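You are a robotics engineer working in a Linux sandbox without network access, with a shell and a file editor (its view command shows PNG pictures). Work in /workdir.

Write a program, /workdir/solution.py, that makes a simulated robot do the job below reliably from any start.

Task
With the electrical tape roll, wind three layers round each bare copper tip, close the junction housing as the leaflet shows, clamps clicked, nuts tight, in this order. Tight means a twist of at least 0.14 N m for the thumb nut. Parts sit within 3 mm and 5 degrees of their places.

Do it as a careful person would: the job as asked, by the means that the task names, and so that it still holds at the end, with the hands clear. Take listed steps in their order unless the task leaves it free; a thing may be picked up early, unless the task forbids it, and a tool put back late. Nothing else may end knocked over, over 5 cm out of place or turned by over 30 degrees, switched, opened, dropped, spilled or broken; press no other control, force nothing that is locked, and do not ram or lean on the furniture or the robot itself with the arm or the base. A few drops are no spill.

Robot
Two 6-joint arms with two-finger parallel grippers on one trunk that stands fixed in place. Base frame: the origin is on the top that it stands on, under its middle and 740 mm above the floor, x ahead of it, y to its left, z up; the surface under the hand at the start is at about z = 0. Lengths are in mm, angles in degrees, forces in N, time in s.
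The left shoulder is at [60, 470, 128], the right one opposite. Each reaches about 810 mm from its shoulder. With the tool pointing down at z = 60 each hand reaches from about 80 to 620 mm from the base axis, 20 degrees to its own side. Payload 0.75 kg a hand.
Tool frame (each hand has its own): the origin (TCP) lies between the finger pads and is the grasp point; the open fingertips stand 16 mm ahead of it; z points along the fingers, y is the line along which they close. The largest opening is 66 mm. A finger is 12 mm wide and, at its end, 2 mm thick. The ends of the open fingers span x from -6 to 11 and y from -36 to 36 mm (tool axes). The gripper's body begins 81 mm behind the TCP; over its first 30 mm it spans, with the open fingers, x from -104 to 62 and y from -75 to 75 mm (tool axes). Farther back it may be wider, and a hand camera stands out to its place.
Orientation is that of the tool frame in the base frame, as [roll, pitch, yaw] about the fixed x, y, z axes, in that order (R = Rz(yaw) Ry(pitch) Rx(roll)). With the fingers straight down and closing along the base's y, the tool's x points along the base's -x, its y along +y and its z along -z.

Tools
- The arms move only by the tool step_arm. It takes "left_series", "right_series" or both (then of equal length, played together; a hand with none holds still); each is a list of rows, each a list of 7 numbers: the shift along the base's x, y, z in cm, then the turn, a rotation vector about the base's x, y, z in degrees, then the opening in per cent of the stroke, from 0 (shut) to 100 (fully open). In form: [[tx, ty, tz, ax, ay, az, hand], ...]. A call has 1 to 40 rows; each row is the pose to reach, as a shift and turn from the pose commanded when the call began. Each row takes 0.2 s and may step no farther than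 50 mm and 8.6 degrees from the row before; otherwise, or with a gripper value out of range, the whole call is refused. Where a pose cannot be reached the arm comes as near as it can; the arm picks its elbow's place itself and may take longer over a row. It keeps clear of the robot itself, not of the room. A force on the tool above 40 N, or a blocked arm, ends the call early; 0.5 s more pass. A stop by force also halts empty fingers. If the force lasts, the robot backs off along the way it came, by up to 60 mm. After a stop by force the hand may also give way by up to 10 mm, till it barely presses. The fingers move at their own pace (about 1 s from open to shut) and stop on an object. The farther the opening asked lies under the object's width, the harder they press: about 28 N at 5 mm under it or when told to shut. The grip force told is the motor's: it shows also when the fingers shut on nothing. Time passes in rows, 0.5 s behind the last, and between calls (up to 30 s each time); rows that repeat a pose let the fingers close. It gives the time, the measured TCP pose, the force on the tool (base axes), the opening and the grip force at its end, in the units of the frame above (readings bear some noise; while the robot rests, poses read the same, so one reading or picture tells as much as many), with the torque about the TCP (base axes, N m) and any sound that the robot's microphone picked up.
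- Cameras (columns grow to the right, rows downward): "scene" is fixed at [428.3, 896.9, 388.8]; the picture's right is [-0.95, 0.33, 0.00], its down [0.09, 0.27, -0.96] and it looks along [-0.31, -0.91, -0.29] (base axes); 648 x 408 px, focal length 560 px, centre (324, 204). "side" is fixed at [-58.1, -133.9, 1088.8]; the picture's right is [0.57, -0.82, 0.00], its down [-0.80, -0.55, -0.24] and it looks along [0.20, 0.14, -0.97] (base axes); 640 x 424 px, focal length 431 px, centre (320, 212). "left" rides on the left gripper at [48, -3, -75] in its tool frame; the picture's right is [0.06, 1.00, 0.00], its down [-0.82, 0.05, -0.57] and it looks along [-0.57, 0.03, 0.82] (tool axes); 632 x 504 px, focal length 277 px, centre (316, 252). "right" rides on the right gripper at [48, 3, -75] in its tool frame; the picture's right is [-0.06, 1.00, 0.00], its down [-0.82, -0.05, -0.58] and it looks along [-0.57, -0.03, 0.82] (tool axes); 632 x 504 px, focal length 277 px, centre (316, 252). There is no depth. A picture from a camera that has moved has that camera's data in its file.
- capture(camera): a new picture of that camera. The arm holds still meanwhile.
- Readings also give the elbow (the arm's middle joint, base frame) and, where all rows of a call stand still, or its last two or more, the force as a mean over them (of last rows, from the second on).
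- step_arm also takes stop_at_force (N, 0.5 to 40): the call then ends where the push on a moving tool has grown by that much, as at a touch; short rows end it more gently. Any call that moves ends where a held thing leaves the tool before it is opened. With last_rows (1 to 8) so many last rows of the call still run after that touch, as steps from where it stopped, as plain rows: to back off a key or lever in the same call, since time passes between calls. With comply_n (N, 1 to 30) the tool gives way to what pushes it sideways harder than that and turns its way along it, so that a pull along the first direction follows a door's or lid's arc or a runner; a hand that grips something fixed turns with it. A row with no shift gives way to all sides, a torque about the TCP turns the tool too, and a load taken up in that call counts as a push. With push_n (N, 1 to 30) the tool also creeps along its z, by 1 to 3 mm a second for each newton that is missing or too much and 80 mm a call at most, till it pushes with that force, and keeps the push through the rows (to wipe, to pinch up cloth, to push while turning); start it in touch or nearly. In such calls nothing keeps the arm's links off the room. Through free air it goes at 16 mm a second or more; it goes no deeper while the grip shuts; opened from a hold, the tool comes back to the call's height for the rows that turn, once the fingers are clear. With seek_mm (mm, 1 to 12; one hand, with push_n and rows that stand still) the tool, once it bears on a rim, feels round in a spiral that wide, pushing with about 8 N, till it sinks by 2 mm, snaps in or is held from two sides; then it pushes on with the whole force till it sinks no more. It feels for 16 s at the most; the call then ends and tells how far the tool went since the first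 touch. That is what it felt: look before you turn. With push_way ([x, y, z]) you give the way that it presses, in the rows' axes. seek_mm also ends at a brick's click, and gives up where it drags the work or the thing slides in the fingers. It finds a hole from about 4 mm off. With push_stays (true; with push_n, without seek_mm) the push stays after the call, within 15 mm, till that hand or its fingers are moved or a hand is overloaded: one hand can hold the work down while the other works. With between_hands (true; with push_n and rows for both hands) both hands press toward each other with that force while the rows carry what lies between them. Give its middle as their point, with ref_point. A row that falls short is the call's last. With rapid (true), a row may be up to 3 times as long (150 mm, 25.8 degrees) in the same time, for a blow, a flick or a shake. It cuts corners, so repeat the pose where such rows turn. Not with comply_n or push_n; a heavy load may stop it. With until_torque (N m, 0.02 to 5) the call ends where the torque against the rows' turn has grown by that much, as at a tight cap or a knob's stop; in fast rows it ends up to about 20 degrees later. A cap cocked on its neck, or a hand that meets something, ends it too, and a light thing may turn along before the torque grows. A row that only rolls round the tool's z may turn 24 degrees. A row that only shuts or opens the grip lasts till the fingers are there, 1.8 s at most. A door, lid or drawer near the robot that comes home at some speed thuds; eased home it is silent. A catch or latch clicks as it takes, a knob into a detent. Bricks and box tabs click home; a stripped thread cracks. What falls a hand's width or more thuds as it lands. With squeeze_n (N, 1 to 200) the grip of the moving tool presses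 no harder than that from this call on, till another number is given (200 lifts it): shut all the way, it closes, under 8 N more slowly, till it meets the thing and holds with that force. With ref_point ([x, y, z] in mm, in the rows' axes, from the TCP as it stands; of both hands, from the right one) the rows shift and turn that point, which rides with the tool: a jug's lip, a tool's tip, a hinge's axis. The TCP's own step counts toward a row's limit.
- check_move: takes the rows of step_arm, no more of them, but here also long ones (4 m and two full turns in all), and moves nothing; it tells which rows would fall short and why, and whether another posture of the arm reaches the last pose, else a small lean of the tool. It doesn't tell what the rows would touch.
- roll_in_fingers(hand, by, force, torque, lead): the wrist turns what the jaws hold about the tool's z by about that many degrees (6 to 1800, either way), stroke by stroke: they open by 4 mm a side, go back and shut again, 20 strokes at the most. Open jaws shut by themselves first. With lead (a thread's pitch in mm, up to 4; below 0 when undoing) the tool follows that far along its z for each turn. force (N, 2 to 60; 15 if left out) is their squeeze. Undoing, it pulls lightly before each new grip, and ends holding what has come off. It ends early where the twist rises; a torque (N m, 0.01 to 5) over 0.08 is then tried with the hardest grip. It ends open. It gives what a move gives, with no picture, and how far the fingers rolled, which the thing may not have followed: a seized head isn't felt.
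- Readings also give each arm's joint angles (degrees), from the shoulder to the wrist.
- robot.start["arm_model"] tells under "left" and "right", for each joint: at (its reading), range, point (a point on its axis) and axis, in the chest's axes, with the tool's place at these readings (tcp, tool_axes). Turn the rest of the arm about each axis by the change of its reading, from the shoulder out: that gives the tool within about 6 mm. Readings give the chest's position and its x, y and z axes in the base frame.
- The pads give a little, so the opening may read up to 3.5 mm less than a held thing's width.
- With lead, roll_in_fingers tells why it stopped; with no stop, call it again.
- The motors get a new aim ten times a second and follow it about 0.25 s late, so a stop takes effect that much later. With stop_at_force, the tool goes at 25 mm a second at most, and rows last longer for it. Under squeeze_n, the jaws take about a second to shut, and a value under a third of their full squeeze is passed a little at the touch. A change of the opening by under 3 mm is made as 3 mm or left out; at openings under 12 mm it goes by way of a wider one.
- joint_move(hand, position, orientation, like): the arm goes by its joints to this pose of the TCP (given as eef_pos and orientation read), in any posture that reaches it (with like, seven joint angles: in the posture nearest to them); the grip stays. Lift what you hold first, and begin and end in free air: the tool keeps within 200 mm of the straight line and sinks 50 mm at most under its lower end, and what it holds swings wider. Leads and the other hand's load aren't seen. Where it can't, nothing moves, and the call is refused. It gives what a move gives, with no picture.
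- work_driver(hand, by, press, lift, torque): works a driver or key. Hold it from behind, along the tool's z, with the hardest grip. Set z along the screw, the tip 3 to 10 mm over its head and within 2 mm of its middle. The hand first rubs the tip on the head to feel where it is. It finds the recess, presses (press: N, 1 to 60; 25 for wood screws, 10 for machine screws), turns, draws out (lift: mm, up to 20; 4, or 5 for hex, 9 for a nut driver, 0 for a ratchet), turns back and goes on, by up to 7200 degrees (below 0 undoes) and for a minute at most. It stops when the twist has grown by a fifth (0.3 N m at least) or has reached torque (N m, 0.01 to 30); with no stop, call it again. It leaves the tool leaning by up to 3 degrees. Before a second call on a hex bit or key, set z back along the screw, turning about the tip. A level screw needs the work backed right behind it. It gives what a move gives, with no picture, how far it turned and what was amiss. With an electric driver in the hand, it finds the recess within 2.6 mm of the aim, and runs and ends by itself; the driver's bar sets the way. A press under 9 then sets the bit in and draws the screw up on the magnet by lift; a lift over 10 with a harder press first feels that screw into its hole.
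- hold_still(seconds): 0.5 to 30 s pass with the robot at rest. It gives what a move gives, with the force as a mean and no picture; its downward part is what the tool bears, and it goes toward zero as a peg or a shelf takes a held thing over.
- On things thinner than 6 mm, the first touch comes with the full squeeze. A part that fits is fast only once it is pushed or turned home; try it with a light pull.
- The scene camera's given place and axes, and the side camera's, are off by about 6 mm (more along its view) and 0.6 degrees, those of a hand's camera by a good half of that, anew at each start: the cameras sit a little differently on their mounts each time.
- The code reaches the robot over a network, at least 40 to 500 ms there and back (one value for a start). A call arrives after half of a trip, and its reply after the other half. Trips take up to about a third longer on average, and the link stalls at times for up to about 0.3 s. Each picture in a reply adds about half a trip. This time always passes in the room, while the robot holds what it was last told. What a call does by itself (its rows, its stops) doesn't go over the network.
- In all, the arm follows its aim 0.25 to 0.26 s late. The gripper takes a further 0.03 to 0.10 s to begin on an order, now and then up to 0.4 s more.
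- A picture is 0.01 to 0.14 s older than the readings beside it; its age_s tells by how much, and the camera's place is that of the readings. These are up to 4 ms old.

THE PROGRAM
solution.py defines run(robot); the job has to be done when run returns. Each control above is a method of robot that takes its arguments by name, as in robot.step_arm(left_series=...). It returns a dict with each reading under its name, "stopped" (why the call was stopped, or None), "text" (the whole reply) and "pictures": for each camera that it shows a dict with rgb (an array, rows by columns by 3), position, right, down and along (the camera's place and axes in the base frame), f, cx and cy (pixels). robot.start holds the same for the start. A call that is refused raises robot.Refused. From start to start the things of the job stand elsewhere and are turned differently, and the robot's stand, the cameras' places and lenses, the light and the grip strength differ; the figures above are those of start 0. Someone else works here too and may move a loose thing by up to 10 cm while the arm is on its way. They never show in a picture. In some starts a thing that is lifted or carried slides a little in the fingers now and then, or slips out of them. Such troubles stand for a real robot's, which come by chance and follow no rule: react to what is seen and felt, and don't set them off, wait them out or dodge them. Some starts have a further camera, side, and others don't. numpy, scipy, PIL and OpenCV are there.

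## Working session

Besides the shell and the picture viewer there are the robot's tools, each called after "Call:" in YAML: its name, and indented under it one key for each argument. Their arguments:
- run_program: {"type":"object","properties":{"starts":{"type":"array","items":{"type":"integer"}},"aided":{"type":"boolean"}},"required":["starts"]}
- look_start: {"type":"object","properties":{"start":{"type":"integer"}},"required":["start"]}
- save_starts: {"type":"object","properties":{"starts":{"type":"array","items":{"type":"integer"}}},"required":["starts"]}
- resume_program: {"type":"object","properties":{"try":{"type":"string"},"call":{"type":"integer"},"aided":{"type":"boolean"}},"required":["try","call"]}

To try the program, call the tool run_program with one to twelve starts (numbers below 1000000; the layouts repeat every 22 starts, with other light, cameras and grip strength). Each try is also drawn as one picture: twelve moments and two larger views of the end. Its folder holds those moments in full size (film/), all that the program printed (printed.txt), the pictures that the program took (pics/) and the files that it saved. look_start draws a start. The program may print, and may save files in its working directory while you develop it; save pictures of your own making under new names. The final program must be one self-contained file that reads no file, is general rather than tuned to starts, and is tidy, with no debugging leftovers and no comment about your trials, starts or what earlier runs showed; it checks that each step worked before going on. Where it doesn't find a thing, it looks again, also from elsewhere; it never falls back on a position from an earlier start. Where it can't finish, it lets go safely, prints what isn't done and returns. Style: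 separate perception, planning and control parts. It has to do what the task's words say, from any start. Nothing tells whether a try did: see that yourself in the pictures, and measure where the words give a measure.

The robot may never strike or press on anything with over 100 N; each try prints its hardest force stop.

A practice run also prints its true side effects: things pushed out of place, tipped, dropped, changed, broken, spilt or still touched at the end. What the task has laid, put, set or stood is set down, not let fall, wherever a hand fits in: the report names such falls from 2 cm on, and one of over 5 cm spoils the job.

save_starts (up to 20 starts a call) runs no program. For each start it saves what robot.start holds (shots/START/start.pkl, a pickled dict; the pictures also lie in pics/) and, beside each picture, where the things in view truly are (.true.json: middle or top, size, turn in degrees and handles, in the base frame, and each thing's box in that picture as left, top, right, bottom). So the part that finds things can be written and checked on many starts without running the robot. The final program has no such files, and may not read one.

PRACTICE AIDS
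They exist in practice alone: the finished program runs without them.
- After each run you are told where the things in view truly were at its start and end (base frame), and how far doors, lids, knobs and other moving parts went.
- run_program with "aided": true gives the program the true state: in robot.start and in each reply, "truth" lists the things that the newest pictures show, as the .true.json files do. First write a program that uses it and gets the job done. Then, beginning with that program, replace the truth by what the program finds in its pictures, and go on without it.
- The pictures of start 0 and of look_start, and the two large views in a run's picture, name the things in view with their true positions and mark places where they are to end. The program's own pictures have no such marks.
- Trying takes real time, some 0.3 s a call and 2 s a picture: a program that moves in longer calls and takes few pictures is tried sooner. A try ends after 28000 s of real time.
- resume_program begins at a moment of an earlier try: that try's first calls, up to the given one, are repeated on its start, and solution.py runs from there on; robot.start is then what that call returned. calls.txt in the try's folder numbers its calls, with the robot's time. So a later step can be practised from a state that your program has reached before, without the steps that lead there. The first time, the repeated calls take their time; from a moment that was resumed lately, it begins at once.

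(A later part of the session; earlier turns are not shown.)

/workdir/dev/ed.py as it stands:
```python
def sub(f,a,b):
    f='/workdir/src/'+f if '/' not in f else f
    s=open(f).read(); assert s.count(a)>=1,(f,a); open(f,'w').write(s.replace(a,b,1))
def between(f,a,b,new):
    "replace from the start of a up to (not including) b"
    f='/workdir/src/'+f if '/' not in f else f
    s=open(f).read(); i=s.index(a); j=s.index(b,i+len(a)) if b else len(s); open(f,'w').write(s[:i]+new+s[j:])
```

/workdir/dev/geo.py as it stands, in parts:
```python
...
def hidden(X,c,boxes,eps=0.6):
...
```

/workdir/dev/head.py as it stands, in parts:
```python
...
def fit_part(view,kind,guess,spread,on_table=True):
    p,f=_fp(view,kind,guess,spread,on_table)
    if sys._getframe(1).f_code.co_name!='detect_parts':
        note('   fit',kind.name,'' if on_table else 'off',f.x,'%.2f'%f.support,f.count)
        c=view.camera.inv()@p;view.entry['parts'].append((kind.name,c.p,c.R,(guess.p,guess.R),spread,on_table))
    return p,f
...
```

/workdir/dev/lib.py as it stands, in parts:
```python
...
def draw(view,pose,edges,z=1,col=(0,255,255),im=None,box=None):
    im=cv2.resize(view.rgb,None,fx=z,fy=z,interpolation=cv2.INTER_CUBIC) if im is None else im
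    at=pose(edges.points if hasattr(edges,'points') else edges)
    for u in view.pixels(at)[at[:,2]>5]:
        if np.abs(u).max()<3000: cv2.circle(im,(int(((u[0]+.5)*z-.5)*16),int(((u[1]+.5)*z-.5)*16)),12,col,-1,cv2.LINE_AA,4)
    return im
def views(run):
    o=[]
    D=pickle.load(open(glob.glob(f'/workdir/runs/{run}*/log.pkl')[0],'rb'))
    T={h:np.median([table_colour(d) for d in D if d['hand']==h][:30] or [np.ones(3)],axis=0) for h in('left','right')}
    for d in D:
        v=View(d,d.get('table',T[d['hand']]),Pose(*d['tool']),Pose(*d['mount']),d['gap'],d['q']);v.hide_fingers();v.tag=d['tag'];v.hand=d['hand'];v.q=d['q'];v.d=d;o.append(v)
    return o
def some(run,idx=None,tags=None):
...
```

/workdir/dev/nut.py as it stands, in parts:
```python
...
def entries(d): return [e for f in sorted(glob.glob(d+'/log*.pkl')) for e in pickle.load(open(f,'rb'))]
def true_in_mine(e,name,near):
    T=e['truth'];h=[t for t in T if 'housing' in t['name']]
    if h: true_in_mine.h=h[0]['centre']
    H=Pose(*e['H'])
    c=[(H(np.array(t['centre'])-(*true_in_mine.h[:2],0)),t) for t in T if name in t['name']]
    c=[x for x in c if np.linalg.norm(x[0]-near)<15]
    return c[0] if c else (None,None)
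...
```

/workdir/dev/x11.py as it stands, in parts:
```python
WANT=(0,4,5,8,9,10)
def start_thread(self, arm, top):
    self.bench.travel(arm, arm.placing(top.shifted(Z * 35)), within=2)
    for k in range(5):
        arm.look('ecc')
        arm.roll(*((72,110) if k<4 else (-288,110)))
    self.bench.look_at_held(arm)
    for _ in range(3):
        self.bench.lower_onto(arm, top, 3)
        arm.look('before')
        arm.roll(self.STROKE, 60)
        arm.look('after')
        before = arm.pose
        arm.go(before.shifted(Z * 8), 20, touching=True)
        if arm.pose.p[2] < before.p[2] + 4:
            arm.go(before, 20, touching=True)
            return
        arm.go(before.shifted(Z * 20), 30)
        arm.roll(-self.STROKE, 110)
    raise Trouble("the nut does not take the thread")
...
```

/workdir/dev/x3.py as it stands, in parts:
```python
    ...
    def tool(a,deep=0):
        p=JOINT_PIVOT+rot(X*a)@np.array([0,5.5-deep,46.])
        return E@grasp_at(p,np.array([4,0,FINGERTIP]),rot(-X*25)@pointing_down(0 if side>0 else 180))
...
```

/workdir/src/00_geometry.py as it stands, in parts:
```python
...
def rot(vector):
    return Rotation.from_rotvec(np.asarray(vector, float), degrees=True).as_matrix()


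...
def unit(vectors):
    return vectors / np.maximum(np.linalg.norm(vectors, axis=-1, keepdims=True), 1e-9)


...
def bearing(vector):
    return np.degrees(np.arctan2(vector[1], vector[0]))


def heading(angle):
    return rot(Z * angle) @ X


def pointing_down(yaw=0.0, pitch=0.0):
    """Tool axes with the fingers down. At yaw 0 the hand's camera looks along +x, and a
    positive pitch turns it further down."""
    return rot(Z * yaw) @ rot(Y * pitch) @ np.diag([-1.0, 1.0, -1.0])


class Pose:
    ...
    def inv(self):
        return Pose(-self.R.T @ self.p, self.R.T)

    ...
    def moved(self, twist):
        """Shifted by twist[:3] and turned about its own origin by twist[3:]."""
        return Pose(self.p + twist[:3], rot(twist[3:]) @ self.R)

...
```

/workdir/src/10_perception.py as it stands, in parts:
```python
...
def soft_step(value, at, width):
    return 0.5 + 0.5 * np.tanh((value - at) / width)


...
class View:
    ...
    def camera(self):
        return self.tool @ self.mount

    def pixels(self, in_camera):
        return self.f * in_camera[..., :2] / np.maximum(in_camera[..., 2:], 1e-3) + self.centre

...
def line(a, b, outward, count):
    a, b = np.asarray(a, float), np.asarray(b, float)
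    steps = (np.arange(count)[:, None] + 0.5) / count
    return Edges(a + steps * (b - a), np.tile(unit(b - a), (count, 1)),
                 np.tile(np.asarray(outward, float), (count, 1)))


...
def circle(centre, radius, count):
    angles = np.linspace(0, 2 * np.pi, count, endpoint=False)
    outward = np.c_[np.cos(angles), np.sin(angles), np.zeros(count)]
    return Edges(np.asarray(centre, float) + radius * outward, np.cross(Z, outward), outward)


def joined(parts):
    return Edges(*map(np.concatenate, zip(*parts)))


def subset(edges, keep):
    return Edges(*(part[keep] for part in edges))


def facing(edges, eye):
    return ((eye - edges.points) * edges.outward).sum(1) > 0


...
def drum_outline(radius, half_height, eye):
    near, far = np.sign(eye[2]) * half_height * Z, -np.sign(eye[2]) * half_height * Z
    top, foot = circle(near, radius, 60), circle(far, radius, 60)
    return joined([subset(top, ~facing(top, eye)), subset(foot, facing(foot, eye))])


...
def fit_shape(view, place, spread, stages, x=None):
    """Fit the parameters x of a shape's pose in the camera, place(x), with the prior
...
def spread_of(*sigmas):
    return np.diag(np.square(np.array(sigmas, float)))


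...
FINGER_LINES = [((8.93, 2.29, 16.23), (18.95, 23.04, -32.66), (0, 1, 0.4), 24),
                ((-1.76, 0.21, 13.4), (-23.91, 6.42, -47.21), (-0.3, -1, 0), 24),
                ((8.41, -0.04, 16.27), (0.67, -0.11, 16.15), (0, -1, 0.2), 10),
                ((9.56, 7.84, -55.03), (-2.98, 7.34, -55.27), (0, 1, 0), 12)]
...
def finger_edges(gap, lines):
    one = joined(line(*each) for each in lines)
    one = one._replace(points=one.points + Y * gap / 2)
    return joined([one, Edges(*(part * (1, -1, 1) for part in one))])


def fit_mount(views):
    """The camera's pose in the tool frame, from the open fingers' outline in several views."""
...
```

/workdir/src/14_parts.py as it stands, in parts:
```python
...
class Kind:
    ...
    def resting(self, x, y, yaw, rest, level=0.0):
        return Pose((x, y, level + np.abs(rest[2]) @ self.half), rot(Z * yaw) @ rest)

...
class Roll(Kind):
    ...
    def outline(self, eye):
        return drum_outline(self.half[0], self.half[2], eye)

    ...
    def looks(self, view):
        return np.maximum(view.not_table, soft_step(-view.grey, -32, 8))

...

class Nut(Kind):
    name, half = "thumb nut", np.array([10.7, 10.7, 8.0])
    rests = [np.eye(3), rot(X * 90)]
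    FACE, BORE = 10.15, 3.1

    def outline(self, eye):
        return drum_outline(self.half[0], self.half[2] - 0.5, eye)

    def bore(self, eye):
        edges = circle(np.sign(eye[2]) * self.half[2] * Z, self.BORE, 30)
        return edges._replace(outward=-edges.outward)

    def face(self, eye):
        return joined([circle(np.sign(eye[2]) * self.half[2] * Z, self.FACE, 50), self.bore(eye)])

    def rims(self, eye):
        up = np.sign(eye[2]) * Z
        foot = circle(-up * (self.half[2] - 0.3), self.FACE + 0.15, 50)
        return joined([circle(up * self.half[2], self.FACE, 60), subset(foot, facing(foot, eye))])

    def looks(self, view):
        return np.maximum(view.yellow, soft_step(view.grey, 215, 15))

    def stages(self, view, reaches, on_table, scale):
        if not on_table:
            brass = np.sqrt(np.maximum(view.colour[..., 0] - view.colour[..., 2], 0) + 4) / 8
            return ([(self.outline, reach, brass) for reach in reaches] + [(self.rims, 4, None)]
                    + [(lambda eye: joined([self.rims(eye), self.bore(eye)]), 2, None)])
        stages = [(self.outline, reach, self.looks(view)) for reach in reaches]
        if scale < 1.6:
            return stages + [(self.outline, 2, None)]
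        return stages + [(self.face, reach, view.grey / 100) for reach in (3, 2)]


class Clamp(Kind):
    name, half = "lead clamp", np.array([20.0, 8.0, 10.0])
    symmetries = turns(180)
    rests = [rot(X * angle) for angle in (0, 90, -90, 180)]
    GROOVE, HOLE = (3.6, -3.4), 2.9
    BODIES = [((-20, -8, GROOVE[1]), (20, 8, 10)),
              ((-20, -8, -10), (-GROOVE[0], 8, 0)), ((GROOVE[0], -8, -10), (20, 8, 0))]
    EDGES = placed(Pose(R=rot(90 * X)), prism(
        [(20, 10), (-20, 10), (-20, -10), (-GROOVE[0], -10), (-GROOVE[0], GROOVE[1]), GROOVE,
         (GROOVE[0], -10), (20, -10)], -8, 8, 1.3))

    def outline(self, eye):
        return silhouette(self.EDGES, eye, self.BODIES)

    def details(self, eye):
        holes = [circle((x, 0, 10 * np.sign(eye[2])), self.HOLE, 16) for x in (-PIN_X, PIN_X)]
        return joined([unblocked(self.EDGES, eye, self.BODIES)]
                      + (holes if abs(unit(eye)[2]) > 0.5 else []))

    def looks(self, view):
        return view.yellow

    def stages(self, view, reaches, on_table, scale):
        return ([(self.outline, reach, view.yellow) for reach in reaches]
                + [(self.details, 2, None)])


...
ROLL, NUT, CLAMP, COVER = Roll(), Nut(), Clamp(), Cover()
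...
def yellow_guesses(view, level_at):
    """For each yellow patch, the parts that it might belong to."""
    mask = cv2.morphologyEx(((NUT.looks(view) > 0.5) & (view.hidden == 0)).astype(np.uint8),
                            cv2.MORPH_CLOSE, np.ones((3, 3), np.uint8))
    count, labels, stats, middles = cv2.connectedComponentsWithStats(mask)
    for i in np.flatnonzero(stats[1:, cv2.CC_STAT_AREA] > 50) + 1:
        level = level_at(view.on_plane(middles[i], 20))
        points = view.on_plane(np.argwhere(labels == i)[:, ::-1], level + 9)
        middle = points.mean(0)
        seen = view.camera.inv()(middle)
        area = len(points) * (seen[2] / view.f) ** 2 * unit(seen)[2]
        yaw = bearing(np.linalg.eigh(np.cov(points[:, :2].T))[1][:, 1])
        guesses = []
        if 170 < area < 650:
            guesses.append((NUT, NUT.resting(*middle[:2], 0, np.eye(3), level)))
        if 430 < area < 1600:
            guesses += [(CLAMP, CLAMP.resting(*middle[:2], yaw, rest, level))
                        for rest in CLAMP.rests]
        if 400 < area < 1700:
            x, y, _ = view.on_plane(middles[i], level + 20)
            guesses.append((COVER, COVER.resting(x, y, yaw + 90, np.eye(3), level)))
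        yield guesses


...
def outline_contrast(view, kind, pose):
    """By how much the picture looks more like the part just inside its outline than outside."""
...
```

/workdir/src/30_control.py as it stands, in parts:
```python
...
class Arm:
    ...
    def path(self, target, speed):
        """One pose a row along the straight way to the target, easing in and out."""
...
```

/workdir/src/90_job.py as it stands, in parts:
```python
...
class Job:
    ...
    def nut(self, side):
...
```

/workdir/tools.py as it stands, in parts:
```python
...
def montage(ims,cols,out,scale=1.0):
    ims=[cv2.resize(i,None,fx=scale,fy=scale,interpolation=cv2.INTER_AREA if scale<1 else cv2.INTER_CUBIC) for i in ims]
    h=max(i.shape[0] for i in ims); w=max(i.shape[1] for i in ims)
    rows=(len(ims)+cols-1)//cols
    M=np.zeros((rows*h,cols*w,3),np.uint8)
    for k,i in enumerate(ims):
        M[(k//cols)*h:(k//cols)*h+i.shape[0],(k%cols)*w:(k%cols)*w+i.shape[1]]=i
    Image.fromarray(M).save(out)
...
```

View /tmp/a.png

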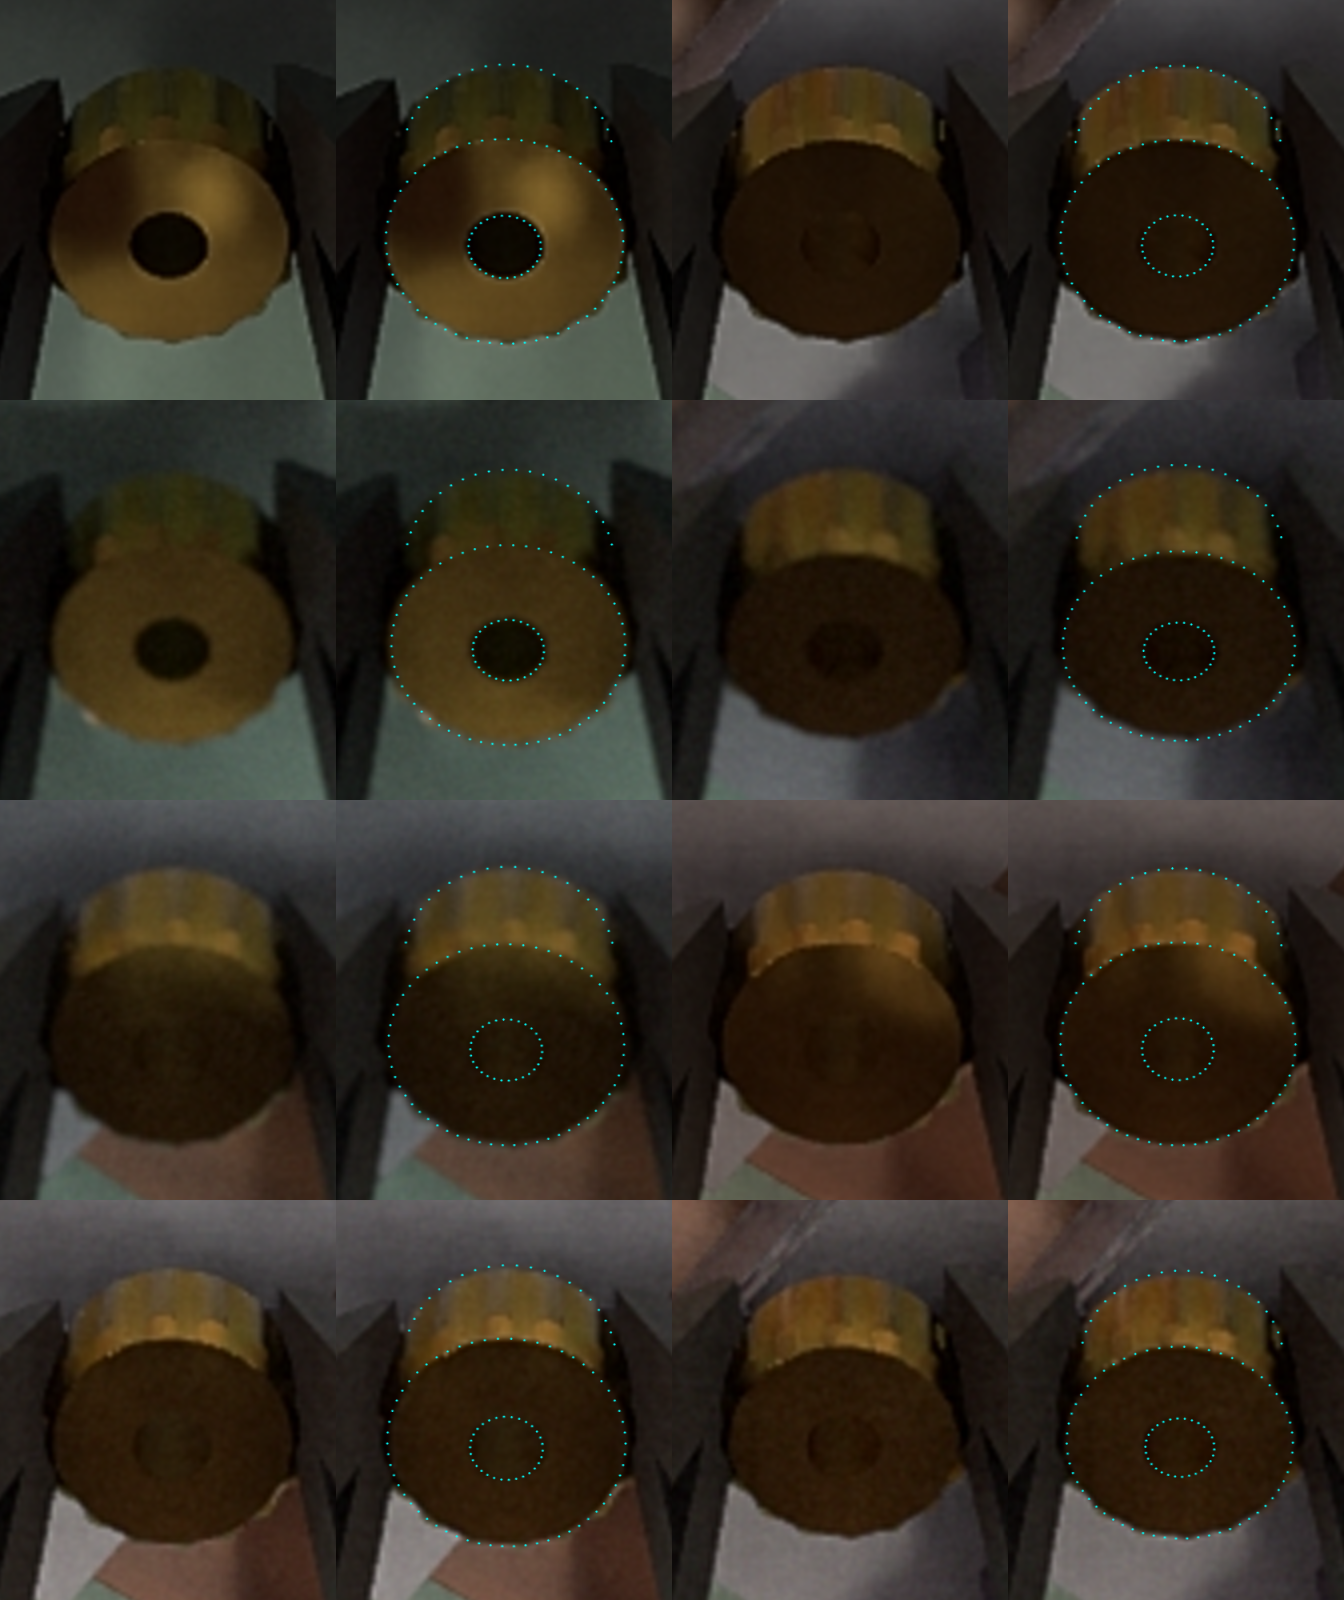

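```bash
cd /workdir && cat > /tmp/a.py <<'E'
__name__='x'
exec(open('/workdir/dev/nut.py').read())
np.set_printoptions(precision=2)
V=[]
for d in sorted(glob.glob('/workdir/runs/020*')):
    for e in entries(d): true_in_mine(e,'nut',np.zeros(3))
    for v in some(d[-11:],tags=('look_at_held',)):
        if 'nut' in v.d['held'][0] and ('align' in v.d['by'] or 'start_thread' in v.d['by']):
            p,t=true_in_mine(v.d,'nut',v.tool(v.d['held'][1][0]));v.true=v.tool.inv()(p);V.append(v)
def test(FACE,FR,FH,BORE):
    Nut.FACE,Nut.BORE=FACE,BORE
    def rims(self, eye):
        up = np.sign(eye[2]) * Z
        foot = circle(-up * FH, FR, 50)
        return joined([circle(up * self.half[2], self.FACE, 60), subset(foot, facing(foot, eye))])
    Nut.rims=rims
    E=[]
    for v in V:
        axes = np.kron(np.eye(2), v.tool.R);g=v.tool@Pose((v.true[0],0,v.true[2]),pointing_down().T)
        p,f=fit_part(v,NUT,g,axes@spread_of(5,1,5,3,8,3)@axes.T,False)
        E.append([*(axes.T@f.x)[[0,2,4]],f.support])
    E=np.array(E);print(FACE,FR,FH,BORE,np.median(E,0),E.std(0))
test(10.15,10.3,7.7,3.1)
for FACE in(9.9,10.0,10.1):
    for FR in (9.7,9.9,10.1):
        for FH in (7.5,8):
            test(FACE,FR,FH,3.2)
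E
python /tmp/a.py
```

```text
10.15 10.3 7.7 3.1 [-1.42  1.44 -1.17  0.69] [1.62 3.84 0.93 0.12]
9.9 9.7 7.5 3.2 [ 0.08 -1.01 -0.22  0.77] [1.39 3.44 1.49 0.16]
9.9 9.7 8 3.2 [-0.12 -0.64 -0.73  0.75] [1.36 3.38 1.52 0.15]
9.9 9.9 7.5 3.2 [-0.21 -0.64 -0.87  0.77] [1.39 3.44 1.54 0.16]
9.9 9.9 8 3.2 [-0.39 -0.28 -1.39  0.76] [1.36 3.39 1.55 0.16]
9.9 10.1 7.5 3.2 [-0.48 -0.24 -1.49  0.78] [1.37 3.42 1.55 0.16]
9.9 10.1 8 3.2 [-0.67  0.11 -2.03  0.78] [1.36 3.4  1.59 0.16]
10.0 9.7 7.5 3.2 [-0.11 -0.56  0.28  0.76] [1.49 3.61 0.78 0.16]
10.0 9.7 8 3.2 [-0.33 -0.17 -0.26  0.76] [1.48 3.59 0.82 0.16]
10.0 9.9 7.5 3.2 [-0.4  -0.18 -0.39  0.75] [1.48 3.6  0.82 0.16]
10.0 9.9 8 3.2 [-0.61  0.18 -0.91  0.77] [1.48 3.6  0.81 0.16]
10.0 10.1 7.5 3.2 [-0.68  0.19 -1.03  0.77] [1.48 3.6  0.82 0.16]
10.0 10.1 8 3.2 [-0.89  0.57 -1.55  0.77] [1.47 3.59 0.82 0.17]
10.1 9.7 7.5 3.2 [-0.29 -0.11  0.78  0.75] [1.55 3.69 0.77 0.16]
10.1 9.7 8 3.2 [-0.51  0.3   0.2   0.75] [1.54 3.69 0.8  0.16]
10.1 9.9 7.5 3.2 [-0.59  0.27  0.09  0.75] [1.53 3.68 0.79 0.16]
10.1 9.9 8 3.2 [-0.82  0.65 -0.42  0.76] [1.53 3.68 0.8  0.15]
10.1 10.1 7.5 3.2 [-0.86  0.65 -0.52  0.76] [1.53 3.69 0.82 0.16]
10.1 10.1 8 3.2 [-1.12  1.03 -1.05  0.75] [1.52 3.66 0.8  0.16]
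```

```bash
cd /workdir && cat > /tmp/c.py <<'E'
exec(open('/workdir/dev/lib.py').read())
ims=[]
for run,idx in (('020_start58',(48,60,61,75,88)),('020_start52',(49,63)),('020_start47',(49,))):
    for v in some(run,idx):
        n,p,R=v.d['parts'][0][:3];c=Pose(p,R);u=v.pixels(p).astype(int);z=5
        print(outline_contrast(v,NUT,v.camera@c))
        for k in(0,1,2):
            im=draw(v,c,joined([NUT.face(c.inv().p),NUT.outline(c.inv().p)]),z) if k==1 else cv2.resize(v.rgb if k==0 else np.dstack([(NUT.looks(v)*255).astype(np.uint8)]*3),None,fx=z,fy=z,interpolation=cv2.INTER_CUBIC)
            ims.append(im[(u[1]-40)*z:(u[1]+40)*z,(u[0]-36)*z:(u[0]+36)*z])
montage(ims,6,'/tmp/c.png',.7)
E
python /tmp/c.py
```

```text
0.9311418533325195
0.8803155263264973
0.871008555094401
0.9016991933186849
0.8880212148030598
0.42584336598714195
0.4928990681966146
0.9070785522460938
```

View /tmp/c.png

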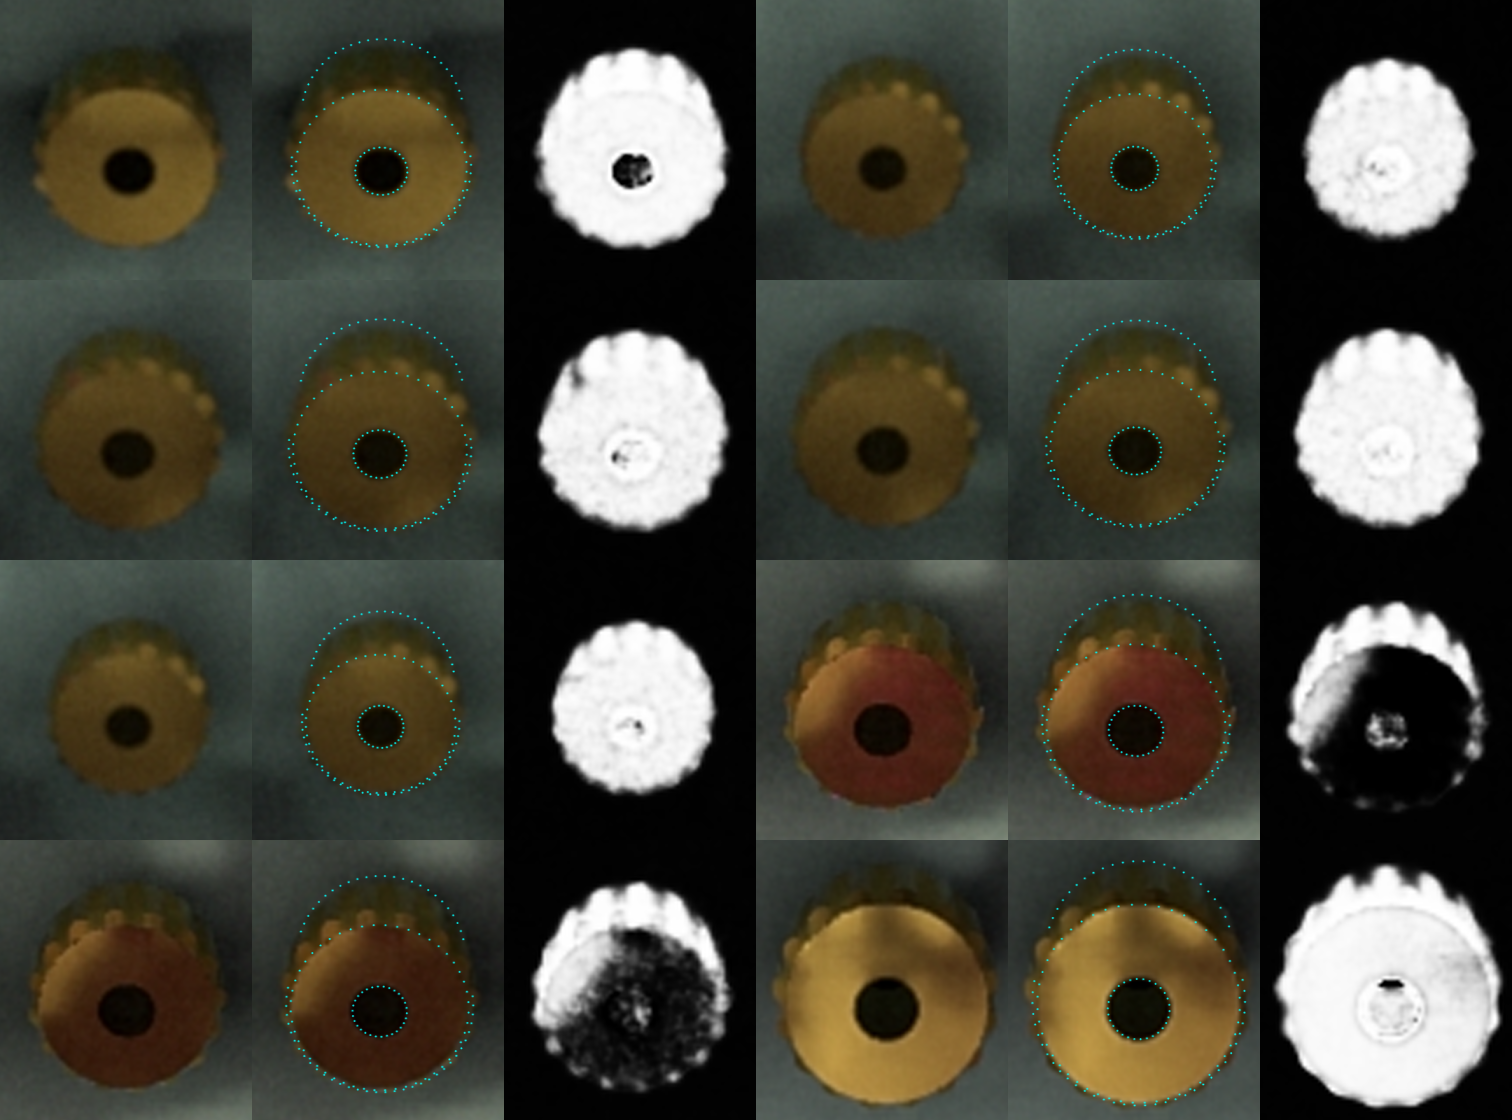

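```bash
cd /workdir && cat > /tmp/c.py <<'E'
exec(open('/workdir/dev/lib.py').read())
ims=[]
for d in sorted(glob.glob('/workdir/runs/020*')):
  V=list(some(d[-11:],range(24 if d.endswith('58') else 12)))
  for k in range(0,len(V),6):
    m,f=fit_mount(V[k:k+6]);print(d[-2:],V[k].hand,f.x,'%.2f'%f.support)
    if d.endswith('58') and V[k].hand=='left':
        v=V[k];v.rgb=(255*(np.median([w.rgb for w in V[k:k+6]],axis=0)/255)**.6).astype(np.uint8)
        ims.append(draw(v,m.inv(),finger_edges(v.gap,FINGER_LINES),2)[250:])
montage(ims,1,'/tmp/c.png',1)
E
python /tmp/c.py
```

```text
45 left [ 0.02 -0.11  0.02 -0.05 -0.02 -0.03] 0.86
45 right [ 0.03  0.08  0.02  0.04 -0.03  0.02] 0.87
46 left [ 0.01 -0.05  0.   -0.03 -0.01 -0.02] 0.86
46 right [-0.01  0.09  0.01  0.04  0.    0.03] 0.89
47 left [ 0.05 -0.09  0.04 -0.04 -0.05 -0.03] 0.86
47 right [-0.01  0.06  0.    0.04  0.01  0.02] 0.97
48 left [ 0.03 -0.15  0.02 -0.08 -0.04 -0.05] 0.98
48 right [-0.01  0.03 -0.    0.02  0.01  0.01] 0.89
50 left [-0.01 -0.11  0.   -0.04  0.01 -0.04] 0.88
50 right [-0.01  0.1  -0.    0.05  0.01  0.03] 0.88
51 left [-0.01 -0.06  0.   -0.03  0.   -0.02] 0.89
51 right [ 0.01  0.15  0.01  0.06 -0.01  0.05] 0.89
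52 left [ 0.05 -0.07  0.04 -0.03 -0.05 -0.02] 0.86
52 right [ 0.01  0.03  0.01  0.02 -0.01  0.  ] 0.88
58 left [ 8.07  2.36 -0.08 -0.12  0.03  1.51] 0.61
58 right [ 3.21  0.67 -2.8   0.18 -0.15 -0.07] 0.89
58 left [-0.01 -0.17  0.01 -0.07 -0.   -0.05] 0.90
58 right [ 0.03  0.05  0.03  0.03 -0.03  0.02] 0.89
```

View /tmp/c.png

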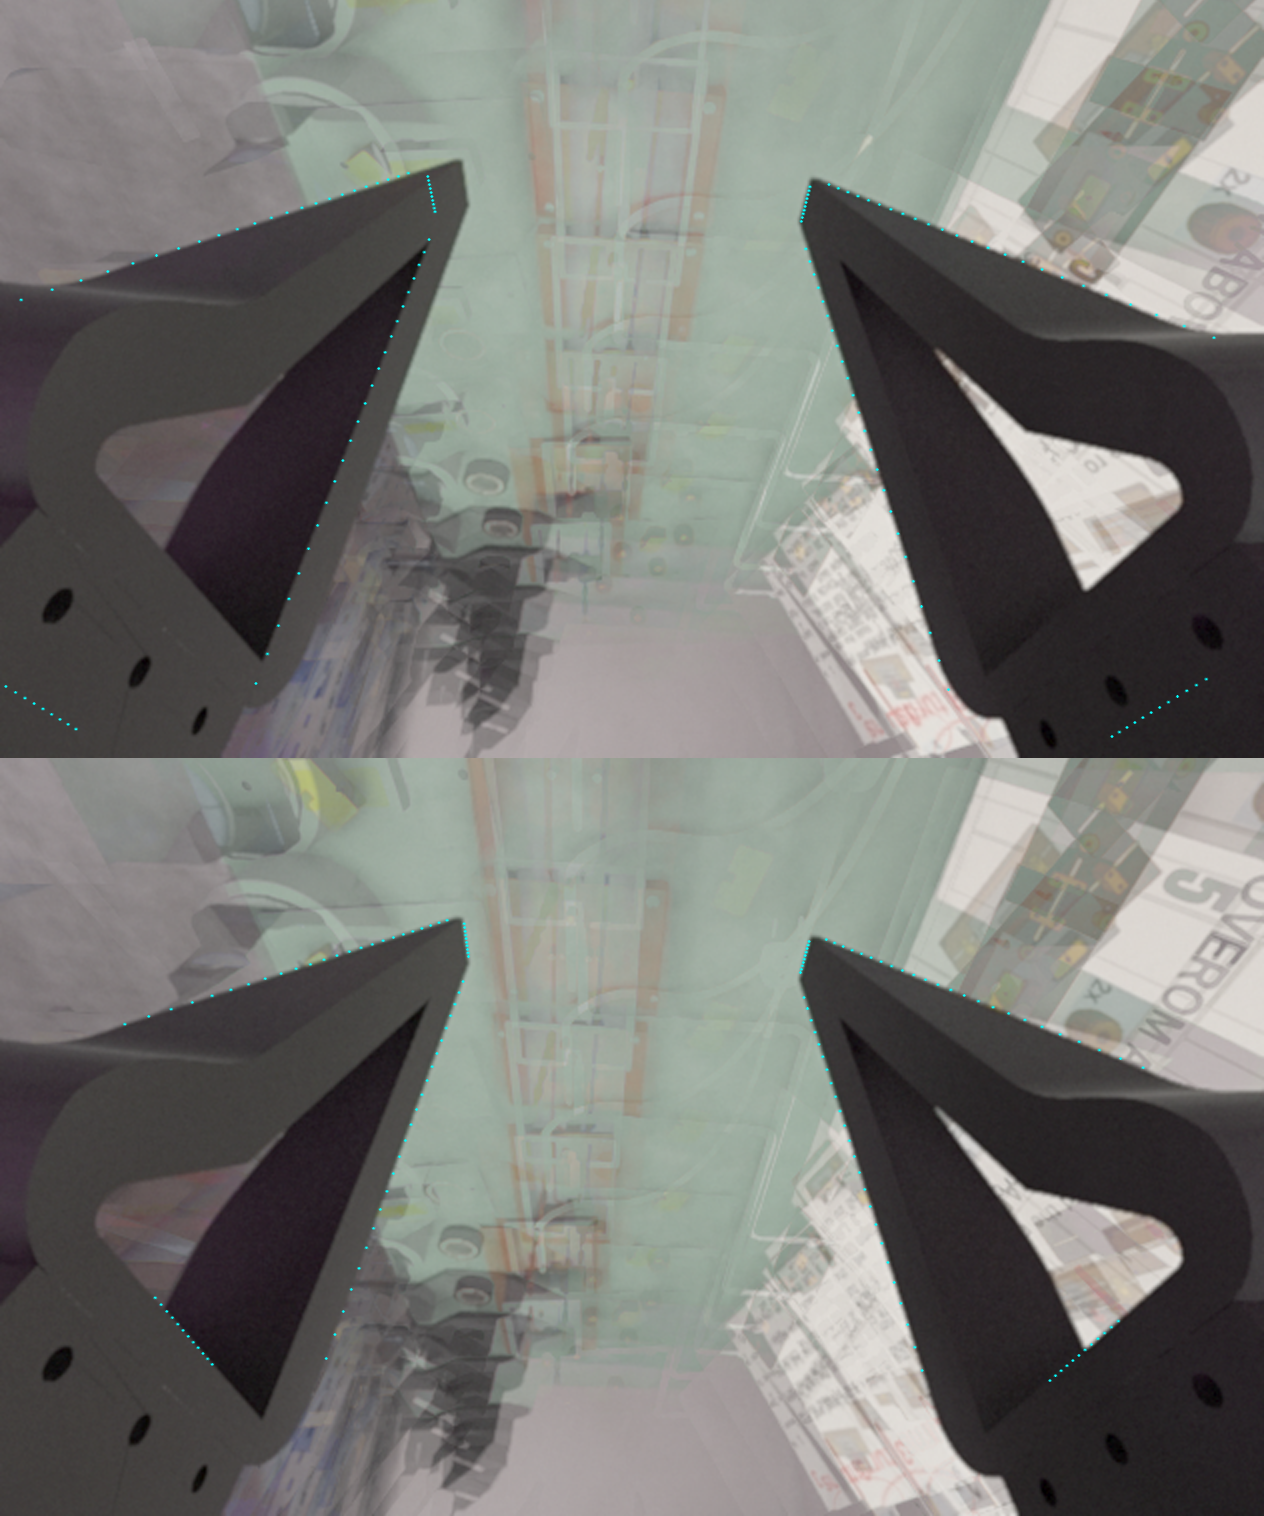

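```bash
cd /workdir && cat > /tmp/c.py <<'E'
exec(open('/workdir/dev/lib.py').read())
import time
S=[]
for d in sorted(glob.glob('/workdir/runs/020*'))+sorted(glob.glob('/workdir/runs/016*')):
  if not glob.glob(d+'/log*'): continue
  V=list(some(d[-11:],range(24 if d.endswith('58') else 12)))
  for k in range(0,len(V),6):
    S.append((d[-2:]+V[k].hand[0],V[k:k+6],V[k+12].mount if len(V)>12 and k<12 else V[k].mount))
def variant(views,pct,skip,tips):
    view = views[0]
    view.hidden[:] = 0
    grey = np.median([each.grey for each in views], axis=0)
    g2=np.percentile([each.grey for each in views],pct, axis=0).astype(np.float32) if pct else np.mean([each.grey for each in views], axis=0)
    darkness, brightness = -0.8 * np.log(g2 + 50), grey / -100
    flanks = finger_edges(view.gap, FINGER_LINES[:2+tips])
    outline = finger_edges(view.gap, FINGER_LINES)
    stages = ([(lambda eye: flanks, reach, darkness) for reach in (30, 20, 10)]
              + [(lambda eye: outline, 8, darkness)]
              + [(lambda eye: outline, reach, brightness) for reach in (4, 3, 2)])
    fit = max((fit_shape(view, lambda x: view.mount.moved(x).inv(),
                         spread_of(3.5, 3.5, 3.5, 0.35, 0.35, 0.35), stages[skip*any(guess):], (*guess, 0, 0, 0))
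               for guess in [(0, 0, 0), *itertools.product((-5, 5), repeat=3)]),
              key=lambda each: each.count)
    return view.mount.moved(fit.x), fit
for o in((50,0,0),(100,0,0),(100,1,0),(0,1,0)):
    rng=np.random.default_rng(0);bad=[];t=time.time()
    for n,V,m in S:
        for k in range(4):
            V[0].mount=m.moved(rng.normal(size=6)*(4.5,4.5,4.5,.35,.35,.35));r,f=variant(V,*o)
            e=np.linalg.norm(r.p-m.p)
            if f.support<.74 or e>1.5: bad.append((n,round(float(f.support),2),round(float(e),1)))
    print(o,len(S)*4,bad,time.time()-t)
E
python /tmp/c.py
```

```text
(50, 0, 0) 112 [] 15.237540006637573
(100, 0, 0) 112 [] 14.239539384841919
(100, 1, 0) 112 [] 13.779184818267822
(0, 1, 0) 112 [] 13.92806077003479
```

```bash
cd /workdir && python - <<'E'
s=open('/tmp/c.py').read()
s=s[:s.index('for o in((50')]+'''
given={n+str(i):V[0].mount for i,(n,V,m) in enumerate(S)}
for o in((50,0,0),(100,0,0),(100,1,0),(0,1,0),(0,0,0),(80,0,0)):
    rng=np.random.default_rng(0);bad=[];t=time.time()
    for i,(n,V,m) in enumerate(S):
        for k in range(7):
            V[0].mount=m.moved(rng.normal(size=6)*(7,7,7,.35,.35,.35)) if k else given[n+str(i)];r,f=variant(V,*o)
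            e=np.linalg.norm(r.p-m.p)
            if f.support<.74 or e>1.5: bad.append((n,k,round(float(f.support),2),round(float(e),1)))
    print(o,len(S)*7,len(bad),bad[:9],[b for b in bad if b[2]>=.74 or b[1]==0])
'''
exec(s)
E
```

```text
(50, 0, 0) 196 10 [('45l', 3, 0.32, 16.5), ('46r', 6, 0.22, 18.1), ('48l', 6, 0.48, 7.8), ('58l', 0, 0.61, 11.5), ('27l', 3, 0.6, 11.6), ('27r', 4, 0.32, 7.0), ('31l', 2, 0.72, 11.1), ('37l', 6, 0.68, 11.7), ('41l', 3, 0.31, 8.7)] [('58l', 0, 0.61, 11.5)]
(100, 0, 0) 196 6 [('45l', 3, 0.33, 15.1), ('46r', 6, 0.3, 15.9), ('48l', 6, 0.49, 7.8), ('27r', 4, 0.35, 5.7), ('41l', 3, 0.32, 10.0), ('41l', 5, 0.71, 11.3)] []
(100, 1, 0) 196 24 [('45l', 3, 0.3, 14.7), ('45r', 3, 0.26, 25.8), ('46l', 2, 0.72, 11.5), ('46r', 1, 0.32, 8.0), ('46r', 6, 0.25, 21.4), ('47l', 5, 0.38, 7.0), ('47r', 6, 0.54, 7.1), ('48l', 4, 0.33, 10.2), ('48l', 6, 0.38, 7.6)] []
(0, 1, 0) 196 24 [('45l', 3, 0.33, 10.6), ('45r', 3, 0.23, 21.2), ('46r', 1, 0.35, 8.8), ('46r', 6, 0.29, 21.3), ('47l', 5, 0.38, 6.7), ('47r', 6, 0.53, 5.9), ('48l', 4, 0.36, 11.7), ('48l', 6, 0.49, 7.8), ('48r', 4, 0.29, 20.6)] []
(0, 0, 0) 196 8 [('45l', 3, 0.36, 12.1), ('46r', 6, 0.59, 9.6), ('48l', 6, 0.69, 10.8), ('27l', 3, 0.6, 11.6), ('31l', 2, 0.71, 11.1), ('37l', 6, 0.68, 11.7), ('41l', 3, 0.33, 10.0), ('41l', 5, 0.71, 11.3)] []
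(80, 0, 0) 196 5 [('45l', 3, 0.33, 15.1), ('46r', 6, 0.59, 9.6), ('48l', 6, 0.69, 10.8), ('41l', 3, 0.3, 9.8), ('41l', 5, 0.71, 11.3)] []
```

```bash
cd /workdir && grep -B4 "left the fingers" runs/*/trace.txt | cut -c1-230 | head -60; grep -c STOCK runs/01[79]*/trace.txt
```

```text
runs/014_start33/trace.txt-  . 2147.3 r pick<fetch 4 [300.2 -80.9  16.2] F [0.9 0.6 1.4] g 35.5 
runs/014_start33/trace.txt-  . 2148.7 r grip<pick 4 [300.6 -81.   15.7] F [ 0.6 -0.2  0.1] g 21.0 {'squeeze_n': 200}
runs/014_start33/trace.txt-  >> 2151.0 r stopped in row 5 (right hand): the held thing left the tool; the commanded pose is now the measured one
runs/014_start33/trace.txt-  . 2151.7 r pick<fetch 5 [301.7 -81.6  37.8] F [-1.1 -2.   0. ] g 0.0 
runs/014_start33/trace.txt:TROUBLE the left nut Trouble('the thumb nut has left the fingers') 2151.7
--
runs/019_start51/trace.txt-  . 897.9 r settle<pick 3 [ 292.  -308.9   19.5] F [-3.1 -3.2  1.1] g 36.1 
runs/019_start51/trace.txt-  . 899.6 r grip<pick 5 [ 291.7 -309.2   19.7] F [1.9 1.  0.2] g 20.5 {'squeeze_n': 200}
runs/019_start51/trace.txt-  >> 901.8 r stopped in row 5 (right hand): the held thing left the tool; the commanded pose is now the measured one
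runs/019_start51/trace.txt-  . 902.6 r pick<fetch 5 [ 290.7 -310.    46.2] F [-1.3 -0.9 -0.4] g 0.0 
runs/019_start51/trace.txt:TROUBLE the left nut Trouble('the thumb nut has left the fingers') 902.6
runs/017_start45/trace.txt:1
runs/017_start48/trace.txt:1
runs/017_start49/trace.txt:2
runs/017_start51/trace.txt:4
runs/017_start54/trace.txt:1
runs/017_start58/trace.txt:5
runs/019_start46/trace.txt:1
runs/019_start47/trace.txt:2
runs/019_start50/trace.txt:4
runs/019_start51/trace.txt:31
runs/019_start52/trace.txt:2
runs/019_start58/trace.txt:1
```

```bash
cd /workdir && cp -r src /tmp/src_020 && python - <<'E'
import sys; sys.path.insert(0,'dev')
from ed import *
sub('10_perception.py',"""    grey = np.median([each.grey for each in views], axis=0)
    darkness, brightness = -0.8 * np.log(grey + 50), grey / -100
""","""    usual, bright = np.percentile([each.grey for each in views], (50, 80), axis=0).astype(np.float32)
    darkness, brightness = -0.8 * np.log(bright + 50), usual / -100
""")
sub('10_perception.py',"for guess in [(0, 0, 0), *itertools.product((-5, 5), repeat=3)]),","for guess in itertools.product((-8, 0, 8), repeat=3)),")
between('14_parts.py','class Nut(Kind):','class Clamp(Kind):','''class Nut(Kind):
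    name, half = "thumb nut", np.array([10.7, 10.7, 8.0])
    rests = [np.eye(3), rot(X * 90)]
    FACE, FOOT, BORE = 10.1, 9.75, 3.15

    def flanks(self, eye):
        radius = self.half[0]
        apart = np.degrees(np.arccos(min(radius / np.hypot(*eye[:2]), 1)))
        ways = [heading(bearing(eye) + turn) for turn in (-apart, apart)]
        return joined(line(radius * way - 6 * Z, radius * way + 6 * Z, way,
                           int(12 * (1 - abs(unit(eye)[2])))) for way in ways)

    def outline(self, eye):
        return joined([drum_outline(self.half[0], self.half[2] - 0.5, eye), self.flanks(eye)])

    def rims(self, eye):
        up = np.sign(eye[2]) * Z
        foot = circle(-up * (self.half[2] - 0.5), self.FOOT, 50)
        return joined([circle(up * self.half[2], self.FACE, 60), subset(foot, facing(foot, eye))])

    def details(self, eye):
        if abs(unit(eye)[2]) < 0.6:
            return self.outline(eye)
        return joined([self.rims(eye), circle(np.sign(eye[2]) * self.half[2] * Z, self.BORE, 30)])

    def looks(self, view):
        warmth = np.log((view.colour[..., 0] + 8) / (view.colour[..., 2] + 8))
        return np.max([view.yellow, soft_step(warmth, 0.9, 0.1), soft_step(view.grey, 215, 15)], 0)

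    def stages(self, view, reaches, on_table, scale):
        brass = (self.looks(view) if on_table else
                 np.sqrt(np.maximum(view.colour[..., 0] - view.colour[..., 2], 0) + 4) / 8)
        stages = [(self.outline, reach, brass) for reach in reaches]
        if scale < 1.6:
            return stages + [(self.outline, 2, None)]
        return stages + [(self.details, 3, None) if on_table else (self.rims, 4, None),
                         (self.details, 2, None)]


''')
sub('14_parts.py',"""            guesses.append((NUT, NUT.resting(*middle[:2], 0, np.eye(3), level)))
""","""            guesses.append((NUT, NUT.resting(*middle[:2], 0, NUT.rests[0], level)))
            guesses += [(NUT, NUT.resting(*middle[:2], turn, NUT.rests[1], level))
                        for turn in range(0, 180, 30)]
""")
E
cat > /tmp/a.py <<'E'
__name__='x'
exec(open('/workdir/dev/nut.py').read())
np.set_printoptions(precision=2)
A=[];Hh=[];Fi=[]
for d in sorted(glob.glob('/workdir/runs/020*')):
    for e in entries(d): true_in_mine(e,'nut',np.zeros(3))
    for v in some(d[-11:],tags=('track','look_at_held','measure_fitted')):
        if not v.d['parts'] or 'nut' not in v.d['parts'][0][0]: continue
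        n,cp,cR,g,sp,ot=v.d['parts'][0];g=Pose(*g)
        p,t=true_in_mine(v.d,'nut',g.p);T=v.tool.inv()
        q,f=fit_part(v,NUT,g,sp,ot)
        {'track':A,'look_at_held':Hh,'measure_fitted':Fi}[v.tag].append([*(T(q.p)-T(p)),*(T(v.camera(cp))-T(p)),f.support,outline_contrast(v,NUT,q)])
for a in(A,Hh,Fi):
    a=np.array(a);print(np.median(a,0),a.std(0),a.min(0)[-2:])
print(np.array(A)[:,-2:].T)
E
python /tmp/a.py
```

```text
[ 0.62 -0.4  -0.55  0.22 -0.42  0.19  0.86  0.89] [1.37 0.78 0.95 1.4  0.78 0.96 0.07 0.04] [0.71 0.73]
[-0.28 -0.35  0.35 -0.95 -0.37  1.11  0.77  0.62] [0.8  0.67 0.73 0.83 0.69 0.78 0.1  0.07] [0.55 0.46]
[-0.08 -0.12 -0.51 -0.91 -0.24  0.54  0.84  0.8 ] [0.42 0.39 0.53 0.4  0.42 0.51 0.04 0.06] [0.75 0.68]
[[0.9  0.94 0.91 0.93 0.92 0.9  0.98 0.93 0.94 0.95 0.86 0.85 0.94 0.9  0.77 0.81 0.86 0.78 0.87 0.92 0.82 0.85 0.92 0.91 0.85 0.87 0.91 0.86 0.78 0.84 0.83 0.8  0.93
  0.89 0.75 0.75 0.81 0.75 0.71 0.79 0.72]
 [0.9  0.9  0.89 0.9  0.91 0.92 0.86 0.87 0.88 0.87 0.97 0.89 0.9  0.9  0.94 0.94 0.87 0.9  0.89 0.93 0.88 0.89 0.9  0.93 0.88 0.91 0.88 0.89 0.73 0.79 0.76 0.83 0.89
  0.92 0.86 0.87 0.87 0.89 0.87 0.87 0.88]]
```

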